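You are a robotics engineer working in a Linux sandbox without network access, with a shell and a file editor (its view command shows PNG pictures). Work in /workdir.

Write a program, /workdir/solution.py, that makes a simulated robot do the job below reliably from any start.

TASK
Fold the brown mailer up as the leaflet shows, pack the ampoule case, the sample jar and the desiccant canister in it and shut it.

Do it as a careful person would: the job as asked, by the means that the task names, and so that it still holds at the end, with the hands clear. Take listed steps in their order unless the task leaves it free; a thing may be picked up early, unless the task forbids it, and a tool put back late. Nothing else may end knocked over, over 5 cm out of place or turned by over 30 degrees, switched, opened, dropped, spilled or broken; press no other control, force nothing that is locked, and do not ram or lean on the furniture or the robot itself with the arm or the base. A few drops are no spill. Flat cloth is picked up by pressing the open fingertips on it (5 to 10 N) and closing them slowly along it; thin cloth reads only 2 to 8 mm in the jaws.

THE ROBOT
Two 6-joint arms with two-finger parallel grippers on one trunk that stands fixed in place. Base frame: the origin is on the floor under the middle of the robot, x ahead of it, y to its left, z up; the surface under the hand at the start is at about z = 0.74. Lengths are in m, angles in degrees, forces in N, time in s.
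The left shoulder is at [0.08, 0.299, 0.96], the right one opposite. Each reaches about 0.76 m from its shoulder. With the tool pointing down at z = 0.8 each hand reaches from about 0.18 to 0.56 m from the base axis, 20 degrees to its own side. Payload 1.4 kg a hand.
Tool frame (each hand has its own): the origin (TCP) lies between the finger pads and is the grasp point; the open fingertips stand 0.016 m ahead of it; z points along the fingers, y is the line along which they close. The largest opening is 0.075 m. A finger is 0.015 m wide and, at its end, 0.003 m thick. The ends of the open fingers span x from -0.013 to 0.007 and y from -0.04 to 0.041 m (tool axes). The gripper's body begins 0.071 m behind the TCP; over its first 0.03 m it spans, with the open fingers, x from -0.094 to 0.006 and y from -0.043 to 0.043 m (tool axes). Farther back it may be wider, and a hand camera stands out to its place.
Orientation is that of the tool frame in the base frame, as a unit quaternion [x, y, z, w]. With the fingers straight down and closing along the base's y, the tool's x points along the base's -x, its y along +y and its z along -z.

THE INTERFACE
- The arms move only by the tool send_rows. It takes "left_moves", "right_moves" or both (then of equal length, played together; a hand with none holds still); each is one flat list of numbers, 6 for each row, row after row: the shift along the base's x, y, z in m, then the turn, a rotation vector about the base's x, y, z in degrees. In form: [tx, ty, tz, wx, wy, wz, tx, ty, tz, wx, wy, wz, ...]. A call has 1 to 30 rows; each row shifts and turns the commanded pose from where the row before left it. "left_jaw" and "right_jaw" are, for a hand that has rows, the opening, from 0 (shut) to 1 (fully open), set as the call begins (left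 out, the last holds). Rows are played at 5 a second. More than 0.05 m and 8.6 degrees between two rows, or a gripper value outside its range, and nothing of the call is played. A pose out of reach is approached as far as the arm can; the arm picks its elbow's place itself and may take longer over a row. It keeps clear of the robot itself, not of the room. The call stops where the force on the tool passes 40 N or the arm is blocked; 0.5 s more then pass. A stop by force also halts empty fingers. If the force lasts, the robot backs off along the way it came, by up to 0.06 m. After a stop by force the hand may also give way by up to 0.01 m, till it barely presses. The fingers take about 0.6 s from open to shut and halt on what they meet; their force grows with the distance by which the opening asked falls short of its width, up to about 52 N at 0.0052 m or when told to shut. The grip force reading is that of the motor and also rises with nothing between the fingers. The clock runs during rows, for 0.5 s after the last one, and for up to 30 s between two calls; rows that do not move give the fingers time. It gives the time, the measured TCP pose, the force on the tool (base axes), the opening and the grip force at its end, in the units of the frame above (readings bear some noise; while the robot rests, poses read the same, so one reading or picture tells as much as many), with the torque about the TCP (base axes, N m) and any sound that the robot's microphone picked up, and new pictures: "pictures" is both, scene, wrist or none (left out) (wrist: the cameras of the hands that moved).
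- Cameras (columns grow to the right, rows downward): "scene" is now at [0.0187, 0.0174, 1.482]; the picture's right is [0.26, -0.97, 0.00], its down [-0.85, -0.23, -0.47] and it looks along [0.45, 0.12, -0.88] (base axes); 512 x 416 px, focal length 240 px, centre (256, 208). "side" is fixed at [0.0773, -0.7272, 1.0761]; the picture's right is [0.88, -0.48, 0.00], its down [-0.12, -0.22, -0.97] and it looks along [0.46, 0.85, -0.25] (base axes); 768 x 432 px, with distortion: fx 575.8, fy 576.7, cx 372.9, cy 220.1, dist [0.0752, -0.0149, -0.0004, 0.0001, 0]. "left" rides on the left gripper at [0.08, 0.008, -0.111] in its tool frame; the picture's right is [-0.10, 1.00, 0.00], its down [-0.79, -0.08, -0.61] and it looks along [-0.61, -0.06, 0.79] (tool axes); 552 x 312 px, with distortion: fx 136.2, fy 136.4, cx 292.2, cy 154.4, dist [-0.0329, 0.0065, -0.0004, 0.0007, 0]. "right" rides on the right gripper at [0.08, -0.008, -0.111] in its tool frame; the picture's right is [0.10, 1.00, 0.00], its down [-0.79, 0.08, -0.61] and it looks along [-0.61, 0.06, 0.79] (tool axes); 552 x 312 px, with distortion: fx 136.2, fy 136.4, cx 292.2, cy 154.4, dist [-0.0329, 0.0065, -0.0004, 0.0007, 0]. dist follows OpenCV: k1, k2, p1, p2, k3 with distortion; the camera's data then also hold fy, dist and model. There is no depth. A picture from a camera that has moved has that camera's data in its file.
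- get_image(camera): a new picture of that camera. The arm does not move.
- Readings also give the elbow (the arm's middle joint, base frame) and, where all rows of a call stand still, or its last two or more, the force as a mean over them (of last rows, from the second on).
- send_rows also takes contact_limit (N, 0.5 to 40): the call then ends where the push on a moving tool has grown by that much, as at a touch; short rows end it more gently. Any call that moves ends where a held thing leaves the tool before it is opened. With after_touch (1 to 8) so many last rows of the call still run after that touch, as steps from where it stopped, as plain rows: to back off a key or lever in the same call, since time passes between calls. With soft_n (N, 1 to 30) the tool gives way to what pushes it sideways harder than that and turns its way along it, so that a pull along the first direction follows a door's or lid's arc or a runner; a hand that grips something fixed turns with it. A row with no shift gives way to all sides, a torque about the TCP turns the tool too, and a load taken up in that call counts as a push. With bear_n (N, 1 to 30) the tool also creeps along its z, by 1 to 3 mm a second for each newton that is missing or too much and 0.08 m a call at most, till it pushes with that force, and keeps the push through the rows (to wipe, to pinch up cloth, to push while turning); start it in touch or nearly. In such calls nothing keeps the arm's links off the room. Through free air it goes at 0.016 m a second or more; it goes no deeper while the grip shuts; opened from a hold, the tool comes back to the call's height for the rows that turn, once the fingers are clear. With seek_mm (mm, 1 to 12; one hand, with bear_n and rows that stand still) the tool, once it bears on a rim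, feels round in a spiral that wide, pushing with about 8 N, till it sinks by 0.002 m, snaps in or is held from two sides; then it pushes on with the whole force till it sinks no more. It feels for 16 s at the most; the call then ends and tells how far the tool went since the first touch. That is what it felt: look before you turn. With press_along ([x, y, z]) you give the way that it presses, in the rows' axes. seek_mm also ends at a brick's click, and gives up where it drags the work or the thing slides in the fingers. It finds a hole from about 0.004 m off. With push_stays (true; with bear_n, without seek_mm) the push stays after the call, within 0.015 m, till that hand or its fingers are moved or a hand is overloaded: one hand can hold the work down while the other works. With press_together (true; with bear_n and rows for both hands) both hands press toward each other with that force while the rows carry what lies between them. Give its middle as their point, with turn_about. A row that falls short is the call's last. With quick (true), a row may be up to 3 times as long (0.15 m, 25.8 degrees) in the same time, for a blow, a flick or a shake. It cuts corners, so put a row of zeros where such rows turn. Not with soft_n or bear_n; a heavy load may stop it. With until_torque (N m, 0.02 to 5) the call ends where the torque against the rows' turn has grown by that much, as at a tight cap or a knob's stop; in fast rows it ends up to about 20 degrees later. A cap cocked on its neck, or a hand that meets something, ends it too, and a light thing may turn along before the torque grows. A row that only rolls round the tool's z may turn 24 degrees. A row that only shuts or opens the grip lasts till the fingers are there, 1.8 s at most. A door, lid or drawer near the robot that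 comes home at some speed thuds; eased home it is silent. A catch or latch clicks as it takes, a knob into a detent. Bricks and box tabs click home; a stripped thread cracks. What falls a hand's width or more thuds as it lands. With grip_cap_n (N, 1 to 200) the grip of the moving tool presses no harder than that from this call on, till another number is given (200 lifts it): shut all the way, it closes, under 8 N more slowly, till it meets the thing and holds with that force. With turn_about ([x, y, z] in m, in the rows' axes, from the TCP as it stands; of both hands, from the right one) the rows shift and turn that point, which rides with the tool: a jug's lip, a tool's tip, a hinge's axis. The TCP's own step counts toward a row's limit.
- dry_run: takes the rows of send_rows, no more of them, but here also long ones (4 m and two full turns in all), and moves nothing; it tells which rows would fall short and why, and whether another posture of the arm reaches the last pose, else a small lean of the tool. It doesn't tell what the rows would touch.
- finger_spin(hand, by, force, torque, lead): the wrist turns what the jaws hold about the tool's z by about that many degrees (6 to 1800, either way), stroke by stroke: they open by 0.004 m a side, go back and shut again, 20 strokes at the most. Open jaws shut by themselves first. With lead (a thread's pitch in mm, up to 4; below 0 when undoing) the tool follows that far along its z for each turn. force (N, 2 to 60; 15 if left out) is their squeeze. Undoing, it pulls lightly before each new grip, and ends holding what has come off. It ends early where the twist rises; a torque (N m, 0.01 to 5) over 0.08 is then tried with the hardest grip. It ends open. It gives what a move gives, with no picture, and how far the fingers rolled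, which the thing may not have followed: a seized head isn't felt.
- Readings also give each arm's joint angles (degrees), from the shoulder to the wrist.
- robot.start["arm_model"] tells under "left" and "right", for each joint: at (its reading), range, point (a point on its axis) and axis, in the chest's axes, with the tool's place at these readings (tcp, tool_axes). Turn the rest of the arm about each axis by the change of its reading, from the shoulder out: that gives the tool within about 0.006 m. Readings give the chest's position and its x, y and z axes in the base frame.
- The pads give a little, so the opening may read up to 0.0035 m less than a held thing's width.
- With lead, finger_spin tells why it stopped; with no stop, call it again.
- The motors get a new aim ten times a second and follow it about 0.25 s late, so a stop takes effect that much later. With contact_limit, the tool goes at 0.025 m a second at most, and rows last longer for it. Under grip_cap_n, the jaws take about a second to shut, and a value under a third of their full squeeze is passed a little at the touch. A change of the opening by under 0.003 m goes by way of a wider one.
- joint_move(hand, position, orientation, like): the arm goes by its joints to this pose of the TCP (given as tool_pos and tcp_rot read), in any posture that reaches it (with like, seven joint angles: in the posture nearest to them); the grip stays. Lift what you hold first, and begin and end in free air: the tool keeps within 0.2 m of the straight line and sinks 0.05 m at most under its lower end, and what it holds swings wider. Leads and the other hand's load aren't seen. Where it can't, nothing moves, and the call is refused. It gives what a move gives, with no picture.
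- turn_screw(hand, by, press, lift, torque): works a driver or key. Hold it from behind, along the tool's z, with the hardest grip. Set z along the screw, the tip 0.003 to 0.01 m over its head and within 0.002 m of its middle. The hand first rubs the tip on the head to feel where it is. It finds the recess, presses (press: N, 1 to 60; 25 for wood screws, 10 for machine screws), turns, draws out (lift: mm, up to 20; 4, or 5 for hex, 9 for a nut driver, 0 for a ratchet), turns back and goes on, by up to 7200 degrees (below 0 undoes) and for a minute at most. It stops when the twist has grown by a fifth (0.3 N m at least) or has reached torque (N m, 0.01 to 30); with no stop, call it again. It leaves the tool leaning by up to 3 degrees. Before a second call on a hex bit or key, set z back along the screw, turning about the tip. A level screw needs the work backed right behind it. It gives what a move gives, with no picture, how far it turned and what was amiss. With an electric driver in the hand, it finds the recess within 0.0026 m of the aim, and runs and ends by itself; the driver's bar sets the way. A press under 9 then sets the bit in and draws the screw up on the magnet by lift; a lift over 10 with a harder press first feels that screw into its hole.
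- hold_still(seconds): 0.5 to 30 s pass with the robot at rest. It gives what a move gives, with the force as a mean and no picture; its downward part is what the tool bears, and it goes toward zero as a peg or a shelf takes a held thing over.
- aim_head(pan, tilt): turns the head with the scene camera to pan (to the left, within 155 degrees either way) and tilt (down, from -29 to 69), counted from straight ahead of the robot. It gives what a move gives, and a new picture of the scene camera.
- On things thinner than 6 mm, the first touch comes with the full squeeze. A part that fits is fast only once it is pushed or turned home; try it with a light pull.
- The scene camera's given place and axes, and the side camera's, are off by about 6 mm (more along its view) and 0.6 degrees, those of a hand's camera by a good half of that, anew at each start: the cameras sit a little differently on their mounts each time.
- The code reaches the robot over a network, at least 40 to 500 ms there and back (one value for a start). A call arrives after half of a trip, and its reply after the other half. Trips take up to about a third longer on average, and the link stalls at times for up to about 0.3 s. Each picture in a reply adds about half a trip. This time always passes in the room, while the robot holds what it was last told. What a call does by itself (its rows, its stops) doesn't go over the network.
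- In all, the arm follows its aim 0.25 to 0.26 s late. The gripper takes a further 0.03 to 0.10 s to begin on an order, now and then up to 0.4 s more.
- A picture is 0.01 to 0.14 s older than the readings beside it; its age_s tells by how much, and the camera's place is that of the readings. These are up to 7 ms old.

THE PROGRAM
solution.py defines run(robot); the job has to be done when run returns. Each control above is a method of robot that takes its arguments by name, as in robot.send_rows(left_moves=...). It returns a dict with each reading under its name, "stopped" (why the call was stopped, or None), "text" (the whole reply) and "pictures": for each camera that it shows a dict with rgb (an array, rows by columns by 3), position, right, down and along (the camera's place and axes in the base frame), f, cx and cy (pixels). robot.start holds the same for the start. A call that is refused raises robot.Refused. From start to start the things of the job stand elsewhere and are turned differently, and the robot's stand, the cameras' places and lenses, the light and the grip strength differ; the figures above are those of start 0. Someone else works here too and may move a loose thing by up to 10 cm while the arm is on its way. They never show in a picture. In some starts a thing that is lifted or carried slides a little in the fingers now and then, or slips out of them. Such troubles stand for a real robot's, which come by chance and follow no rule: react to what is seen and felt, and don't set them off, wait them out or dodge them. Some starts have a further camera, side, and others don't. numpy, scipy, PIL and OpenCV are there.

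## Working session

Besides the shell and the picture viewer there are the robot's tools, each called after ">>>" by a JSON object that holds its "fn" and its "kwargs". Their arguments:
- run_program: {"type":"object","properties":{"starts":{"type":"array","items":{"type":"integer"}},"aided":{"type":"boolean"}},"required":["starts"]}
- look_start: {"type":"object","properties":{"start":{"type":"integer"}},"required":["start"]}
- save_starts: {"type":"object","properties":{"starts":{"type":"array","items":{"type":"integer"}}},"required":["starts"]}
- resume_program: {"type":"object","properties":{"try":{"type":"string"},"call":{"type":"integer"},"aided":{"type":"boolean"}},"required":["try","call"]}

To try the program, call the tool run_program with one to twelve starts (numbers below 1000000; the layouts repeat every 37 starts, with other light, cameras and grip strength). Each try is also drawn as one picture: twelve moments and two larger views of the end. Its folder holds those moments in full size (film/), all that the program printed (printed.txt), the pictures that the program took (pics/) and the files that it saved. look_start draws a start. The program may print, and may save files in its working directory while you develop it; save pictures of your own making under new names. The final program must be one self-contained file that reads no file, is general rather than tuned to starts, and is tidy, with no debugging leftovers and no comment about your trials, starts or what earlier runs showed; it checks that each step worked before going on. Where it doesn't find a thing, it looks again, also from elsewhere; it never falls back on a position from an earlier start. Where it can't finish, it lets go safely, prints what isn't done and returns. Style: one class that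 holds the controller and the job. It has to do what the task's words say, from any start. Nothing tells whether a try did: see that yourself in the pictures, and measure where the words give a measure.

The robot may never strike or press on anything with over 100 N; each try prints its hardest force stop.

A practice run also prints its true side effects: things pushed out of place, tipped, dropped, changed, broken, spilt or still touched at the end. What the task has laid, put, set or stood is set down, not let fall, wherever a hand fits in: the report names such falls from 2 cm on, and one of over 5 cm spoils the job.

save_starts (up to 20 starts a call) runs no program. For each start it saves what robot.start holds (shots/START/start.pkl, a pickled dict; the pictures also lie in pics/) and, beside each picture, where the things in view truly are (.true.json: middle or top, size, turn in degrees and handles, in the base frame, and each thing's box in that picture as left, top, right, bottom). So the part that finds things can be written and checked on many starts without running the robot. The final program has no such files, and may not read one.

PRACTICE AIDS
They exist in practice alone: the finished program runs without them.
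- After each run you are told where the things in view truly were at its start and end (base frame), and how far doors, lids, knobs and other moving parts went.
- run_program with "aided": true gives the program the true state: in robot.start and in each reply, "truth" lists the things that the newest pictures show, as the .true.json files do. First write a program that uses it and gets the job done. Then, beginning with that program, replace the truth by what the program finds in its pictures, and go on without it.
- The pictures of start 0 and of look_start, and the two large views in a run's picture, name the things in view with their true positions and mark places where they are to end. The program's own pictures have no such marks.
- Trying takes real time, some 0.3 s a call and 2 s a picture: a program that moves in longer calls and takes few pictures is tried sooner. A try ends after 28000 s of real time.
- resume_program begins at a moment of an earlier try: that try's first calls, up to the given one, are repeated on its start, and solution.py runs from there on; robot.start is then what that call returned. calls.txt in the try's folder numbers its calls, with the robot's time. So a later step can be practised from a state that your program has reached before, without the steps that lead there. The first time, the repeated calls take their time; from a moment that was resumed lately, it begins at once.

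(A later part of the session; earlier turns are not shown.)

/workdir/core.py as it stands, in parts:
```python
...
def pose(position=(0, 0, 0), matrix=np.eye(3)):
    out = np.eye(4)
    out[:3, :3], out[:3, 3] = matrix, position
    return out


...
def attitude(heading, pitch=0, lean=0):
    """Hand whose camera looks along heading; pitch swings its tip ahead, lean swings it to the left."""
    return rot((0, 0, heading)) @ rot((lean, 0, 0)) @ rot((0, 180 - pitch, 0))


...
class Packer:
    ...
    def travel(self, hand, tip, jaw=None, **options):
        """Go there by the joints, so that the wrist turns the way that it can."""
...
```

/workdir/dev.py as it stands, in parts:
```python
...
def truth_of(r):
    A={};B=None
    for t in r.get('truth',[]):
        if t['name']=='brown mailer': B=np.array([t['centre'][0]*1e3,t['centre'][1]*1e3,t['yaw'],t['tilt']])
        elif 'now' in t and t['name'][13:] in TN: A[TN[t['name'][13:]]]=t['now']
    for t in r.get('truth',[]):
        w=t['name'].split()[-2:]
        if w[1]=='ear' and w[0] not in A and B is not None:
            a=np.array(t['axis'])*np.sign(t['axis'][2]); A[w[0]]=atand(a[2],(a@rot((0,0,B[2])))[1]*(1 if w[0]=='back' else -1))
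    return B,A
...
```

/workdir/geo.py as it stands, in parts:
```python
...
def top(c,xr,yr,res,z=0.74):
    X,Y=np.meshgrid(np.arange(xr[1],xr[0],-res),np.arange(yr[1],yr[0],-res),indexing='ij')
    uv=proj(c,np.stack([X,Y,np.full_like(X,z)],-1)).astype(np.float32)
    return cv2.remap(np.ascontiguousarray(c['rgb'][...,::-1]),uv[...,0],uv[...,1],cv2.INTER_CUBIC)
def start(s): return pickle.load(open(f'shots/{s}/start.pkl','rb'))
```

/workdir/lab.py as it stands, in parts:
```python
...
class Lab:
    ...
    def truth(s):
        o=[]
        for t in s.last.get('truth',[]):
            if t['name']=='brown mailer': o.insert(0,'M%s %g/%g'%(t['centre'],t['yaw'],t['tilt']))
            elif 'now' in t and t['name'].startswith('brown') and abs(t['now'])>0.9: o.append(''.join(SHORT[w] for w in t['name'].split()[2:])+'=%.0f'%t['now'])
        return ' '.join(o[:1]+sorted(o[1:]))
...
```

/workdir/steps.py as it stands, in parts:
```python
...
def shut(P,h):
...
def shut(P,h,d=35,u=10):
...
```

View /workdir/v/last.png

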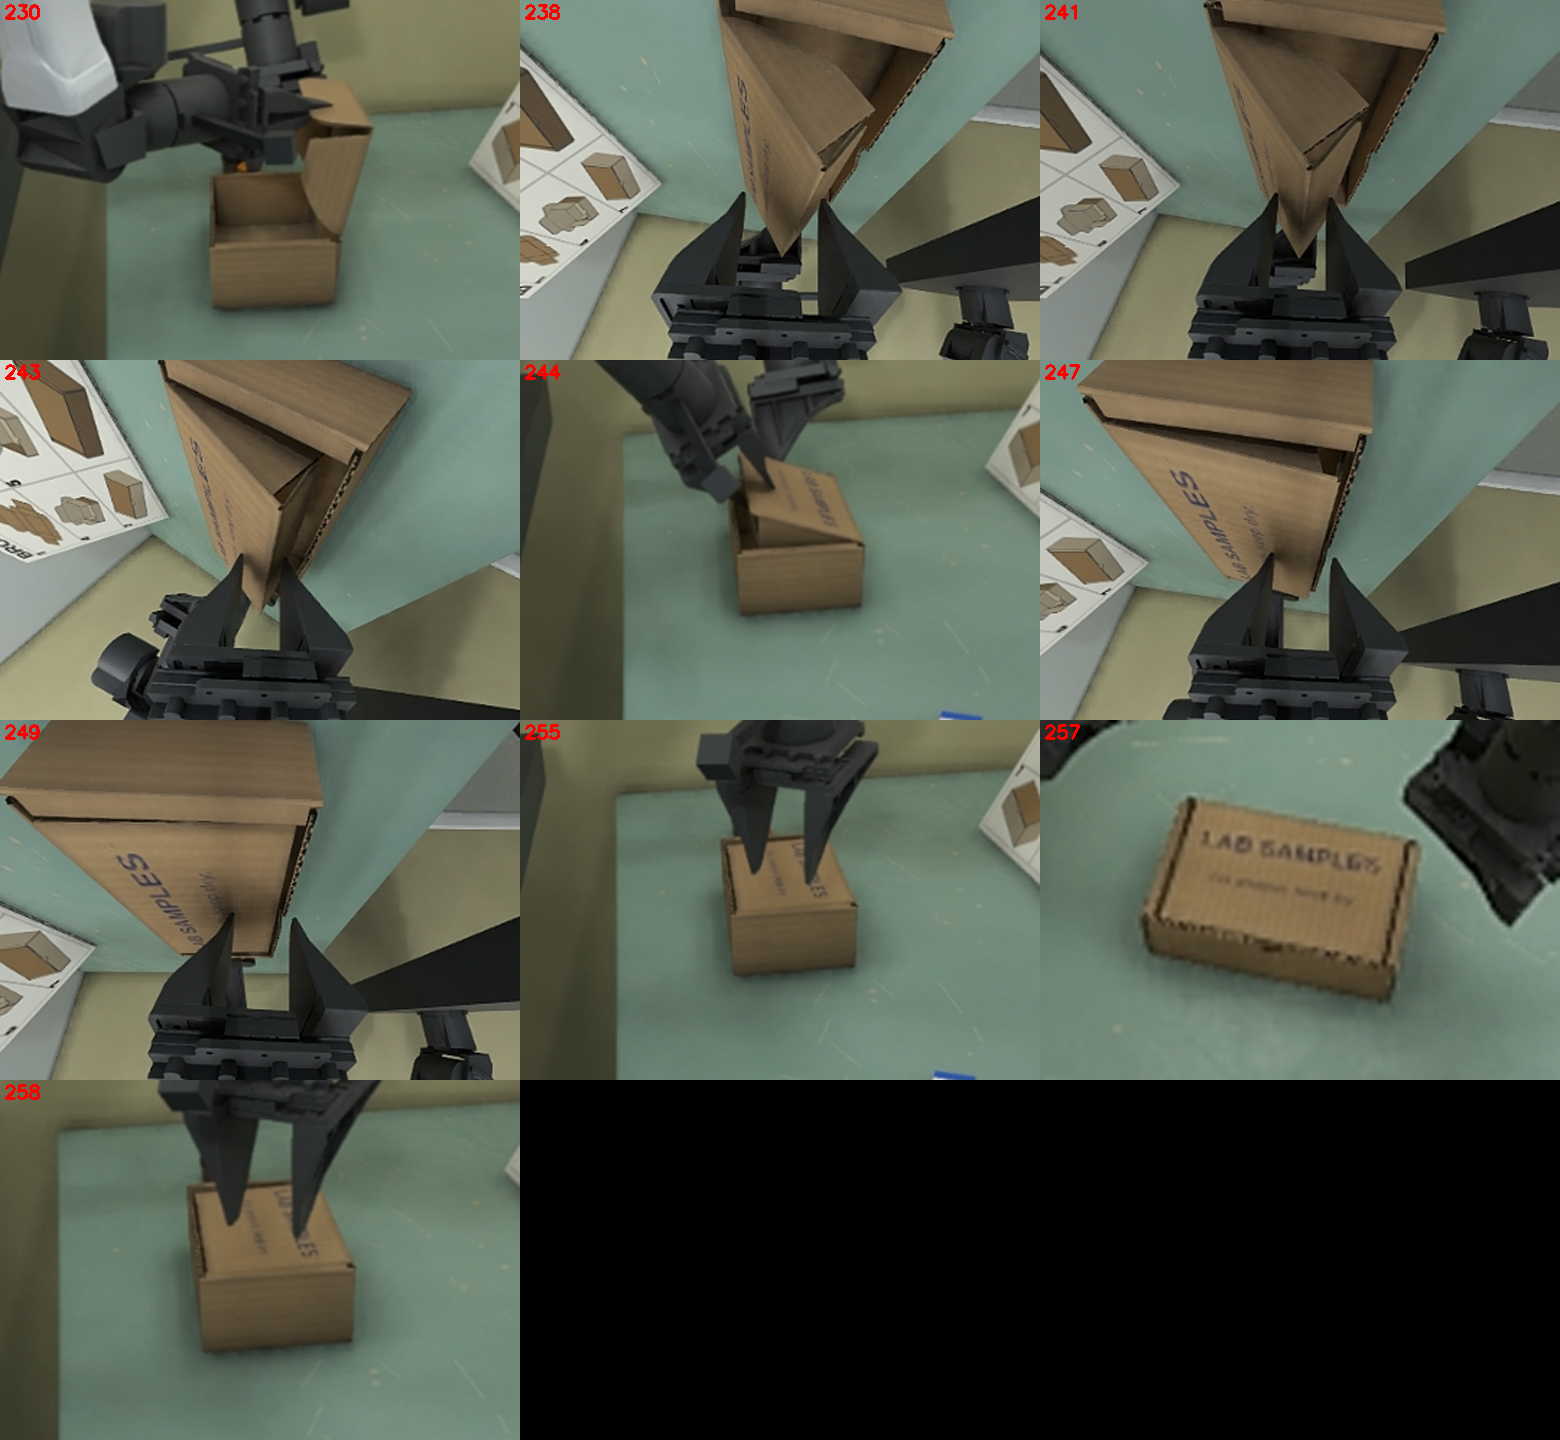

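```bash
cd /workdir
sed -i "s/if w\[1\]=='ear'/if w[-1]=='ear'/" dev.py
cat geo.py tr.py | head -60; ls shots/5 shots/5/pics; python - <<'E'
import json
d=json.load(open('/workdir/shots/5/pics/'+[f for f in __import__('os').listdir('/workdir/shots/5/pics') if 'scene' in f and 'true' in f][0]))
for t in (d if isinstance(d,list) else d.get('things',d)): 
    if 'mailer ' not in t['name']: print(str(t)[:260])
E
```

```text
import numpy as np,cv2,pickle
def proj(c,P):
    P=np.asarray(P,float)-np.asarray(c['position'])
    x=P@np.asarray(c['right']);y=P@np.asarray(c['down']);z=P@np.asarray(c['along'])
    z=np.where(z>1e-4,z,1e-4)
    a,b=x/z,y/z
    if 'dist' in c:
        k1,k2,p1,p2,k3=c['dist'];r=a*a+b*b
        s=1+k1*r+k2*r*r+k3*r**3
        a,b=a*s+2*p1*a*b+p2*(r+2*a*a),b*s+p1*(r+2*b*b)+2*p2*a*b
    return np.stack([c['f']*a+c['cx'],c.get('fy',c['f'])*b+c['cy']],-1)
def top(c,xr,yr,res,z=0.74):
    X,Y=np.meshgrid(np.arange(xr[1],xr[0],-res),np.arange(yr[1],yr[0],-res),indexing='ij')
    uv=proj(c,np.stack([X,Y,np.full_like(X,z)],-1)).astype(np.float32)
    return cv2.remap(np.ascontiguousarray(c['rgb'][...,::-1]),uv[...,0],uv[...,1],cv2.INTER_CUBIC)
def start(s): return pickle.load(open(f'shots/{s}/start.pkl','rb'))
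import json,glob,pickle,numpy as np
def truth(s):
    T={}
    for f in glob.glob(f'shots/{s}/pics/*.true.json'):
        for t in json.load(open(f))['things']:
            T.setdefault(t['name'],t)
    return T
shots/5:
pics
start.pkl

shots/5/pics:
000_left.json
000_left.png
000_left.true.json
000_right.json
000_right.png
000_right.true.json
000_scene.json
000_scene.png
000_scene.true.json
000_side.json
000_side.png
000_side.true.json
{'name': 'brown mailer', 'centre': [0.473, 0.123, 0.741], 'size': [0.186, 0.108, 0.003], 'yaw': -97.0, 'tilt': 0, 'foot_top_z': [0.74, 0.743], 'box': [227, 203, 278, 243]}
{'name': 'ampoule case', 'centre': [0.564, -0.133, 0.749], 'size': [0.07, 0.03, 0.018], 'yaw': 84.0, 'tilt': 0, 'foot_top_z': [0.74, 0.758], 'box': [324, 210, 342, 223]}
{'name': 'sample jar', 'centre': [0.513, 0.412, 0.752], 'size': [0.037, 0.037, 0.025], 'yaw': 25.0, 'tilt': 0, 'foot_top_z': [0.74, 0.765]}
{'name': 'desiccant canister', 'centre': [0.652, 0.407, 0.748], 'size': [0.03, 0.03, 0.017], 'yaw': 19.0, 'tilt': 0, 'foot_top_z': [0.74, 0.757], 'box': [197, 168, 205, 175]}
```

```bash
cd /workdir; cat > mont.py <<'E'
from geo import *; from tr import truth
T=[]
for s in range(37):
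    st=start(s); im=top(st['pictures']['scene'],(0.1,0.9),(-0.6,0.7),0.005)
    f=lambda x,y:(int((0.7-y)/0.005),int((0.9-x)/0.005))
    for x in(.2,.4,.6,.8): cv2.line(im,f(x,.7),f(x,.68),(0,0,255),1)
    for y in(-.4,-.2,0,.2,.4,.6): cv2.line(im,f(.1,y),f(.12,y),(0,0,255),1)
    cv2.putText(im,str(s),(2,14),0,0.5,(0,255,255),1); T.append(im[:160,:260])
T+=[T[0]*0]*(-len(T)%6)
cv2.imwrite('v/m.png',np.vstack([np.hstack(T[i:i+6]) for i in range(0,len(T),6)]))
for s in range(37):
    t=truth(s); g=lambda n:'%4d,%4d'%tuple(np.array(t[n]['centre'][:2])*1e3) if n in t else '   -,   -'
    print('%2d'%s,g('brown mailer'),'%4d'%t['brown mailer']['yaw'] if 'brown mailer' in t else '   -','|',g('ampoule case'),'|',g('sample jar'),'|',g('desiccant canister'),'|',g('leaflet'),'|',g('hose plug'),[n for n in t if not any(w in n for w in('mailer','ampoule','jar','desic','leaflet','hose plug'))])
E
python mont.py
```

```text
 0  449, 107  -72 |  337,-204 |  330, 352 |  508, 336 |    -,   - |    -,   - []
 1  406,  99 -155 |  383,-268 |  364, 327 |  453, 353 |    -,   - |    -,   - []
 2  396,  19 -162 |  266,-296 |  360, 208 |  320, 301 |    -,   - |    -,   - []
 3  541,  11  114 |  358,-259 |  476, 342 |  371, 154 |    -,   - |    -,   - []
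 4  400, 141 -127 |  339,-183 |  389, 353 |  299, 306 |    -,   - |    -,   - []
 5  473, 123  -97 |  564,-133 |  513, 412 |  652, 407 |    -,   - |    -,   - []
 6  247,  33 -111 |  232,-244 |  187, 215 |  316, 301 |    -,   - |    -,   - []
 7  410,  84 -114 |  628,-168 |  462, 373 |  390, 420 |    -,   - |    -,   - []
 8  404,  10  -84 |  386,-299 |  398, 397 |  517, 222 |    -,   - |    -,   - []
 9  425, 140 -135 |  341,-119 |  393, 336 |  577, 363 |    -,   - |    -,   - []
10  445,  89  -96 |  470,-237 |  377, 288 |  557, 297 |    -,   - |    -,   - []
11  493, 220   87 |  337,-191 |  397, 416 |  269, 424 |    -,   - |    -,   - []
12  525, -29  143 |  301,-314 |  588, 229 |  645,  71 |    -,   - |    -,   - []
13  383, -77   37 |  382,-330 |  456, 255 |  369, 293 |    -,   - |    -,   - []
14  461,  93   12 |  460,-209 |  555, 406 |  283, 317 |    -,   - |    -,   - []
15  435, -46  -61 |  360,-277 |  333, 205 |  427, 316 |    -,   - |    -,   - []
16  558, 219   33 |  374,-132 |  386, 519 |  637, 405 |    -,   - |    -,   - []
17  358,  28 -103 |  257,-258 |  269, 287 |  415, 320 |    -,   - |    -,   - []
18  378, 115 -114 |  394,-197 |  321, 362 |  596, 230 |    -,   - |    -,   - []
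19  394,  14  -43 |  412,-241 |  438, 320 |  374, 232 |    -,   - |    -,   - []
20  408,  95  -66 |  518,-223 |  489, 397 |  419, 429 |    -,   - |    -,   - []
21  446, -65   -1 |  420,-268 |  440, 257 |  299, 229 |    -,   - |    -,   - []
22  542,  31   22 |  551,-174 |  437, 324 |  519, 350 |    -,   - |    -,   - []
23  423,  11 -143 |  402,-285 |  676, 238 |  708, 101 |    -,   - |    -,   - []
24  443,  49  -93 |  384,-235 |  546, 314 |  490, 356 |    -,   - |    -,   - []
25  326, 147  -94 |  490,-207 |  481, 323 |  476, 428 |    -,   - |    -,   - []
26  444, 139  143 |  420,-238 |  508, 315 |  439, 413 |    -,   - |    -,   - []
27  475, 176 -127 |  326,-146 |  502, 399 |  369, 455 |    -,   - |    -,   - []
28  459, 116 -104 |  385,-161 |  663, 323 |  599, 393 |    -,   - |    -,   - []
29  451, 133  -36 |  339,-115 |  391, 380 |  633, 386 |    -,   - |    -,   - []
30  415, 216 -168 |  411,-136 |  489, 408 |  306, 370 |    -,   - |    -,   - []
31  365, 145 -167 |  303,-232 |  460, 448 |  377, 325 |    -,   - |    -,   - []
32  421,  21  -73 |  439,-334 |  526, 402 |  417, 345 |    -,   - |    -,   - []
33  373, 138  -68 |  367,-258 |  676, 322 |  395, 370 |    -,   - |    -,   - []
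34  332, 165  -83 |  403,-114 |  537, 454 |  498, 381 |    -,   - |    -,   - []
35  280,  69  -74 |  251,-203 |  439, 311 |  316, 361 |    -,   - |    -,   - []
36  416,  98 -179 |  468,-249 |  409, 336 |  530, 244 |    -,   - |    -,   - []
```

View /workdir/v/m.png

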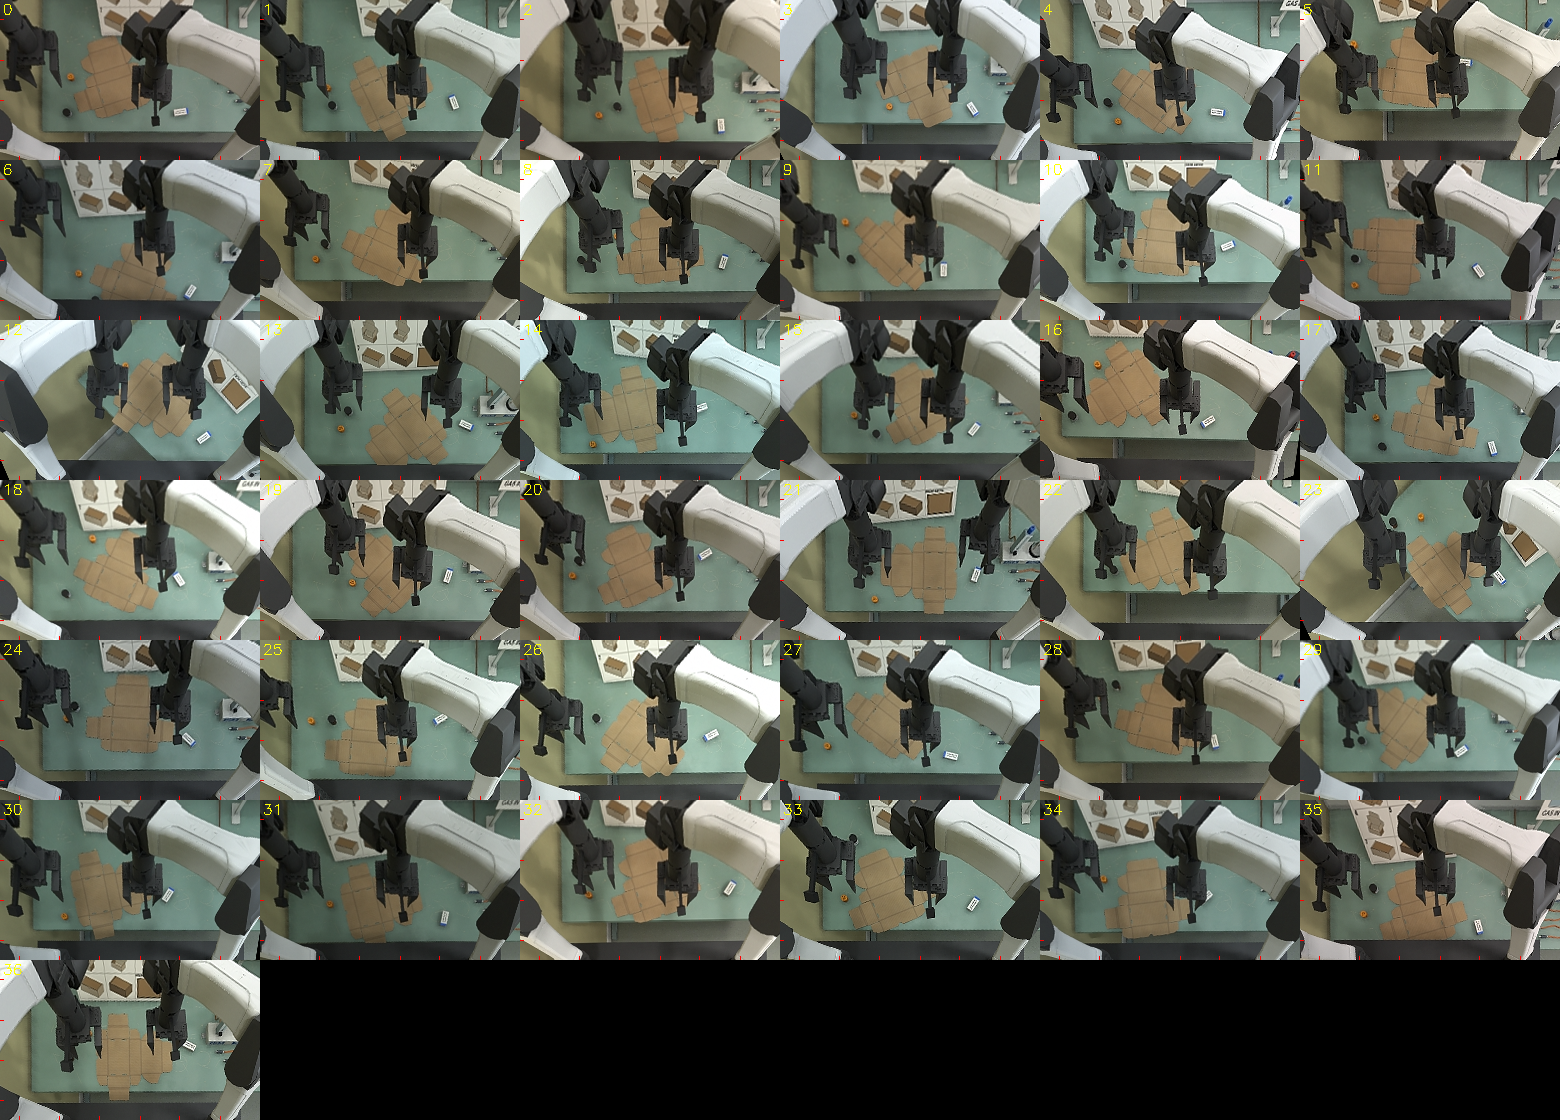

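```bash
cd /workdir; cat > exp.py <<'E'
from steps import *
STATE=None
def main(P):
    P.strict=False; r=P.robot
    def both(l,rr,**o):
        for h,g in(('right',rr),('left',l)): P.travel(h,pose(g[:3],attitude(*g[3:])),jaw=75,**o)
    both((250,280,960,-10,20),(250,-280,960,10,20))
    P.now=r.aim_head(pan=0,tilt=60); r.get_image(camera='left'); r.get_image(camera='right')
    both((300,130,960,45,20),(300,-130,960,-45,20))
    r.get_image(camera='scene'); r.get_image(camera='left'); r.get_image(camera='right')
E
cat > /tmp/m.py <<'E'
import sys; sys.path.insert(0,'/workdir')
E
for s in 0 12 21 16; do python mock.py $s 2>&1 | tail -4; done
```

```text
time 10
time 10
time 10
time 11
```

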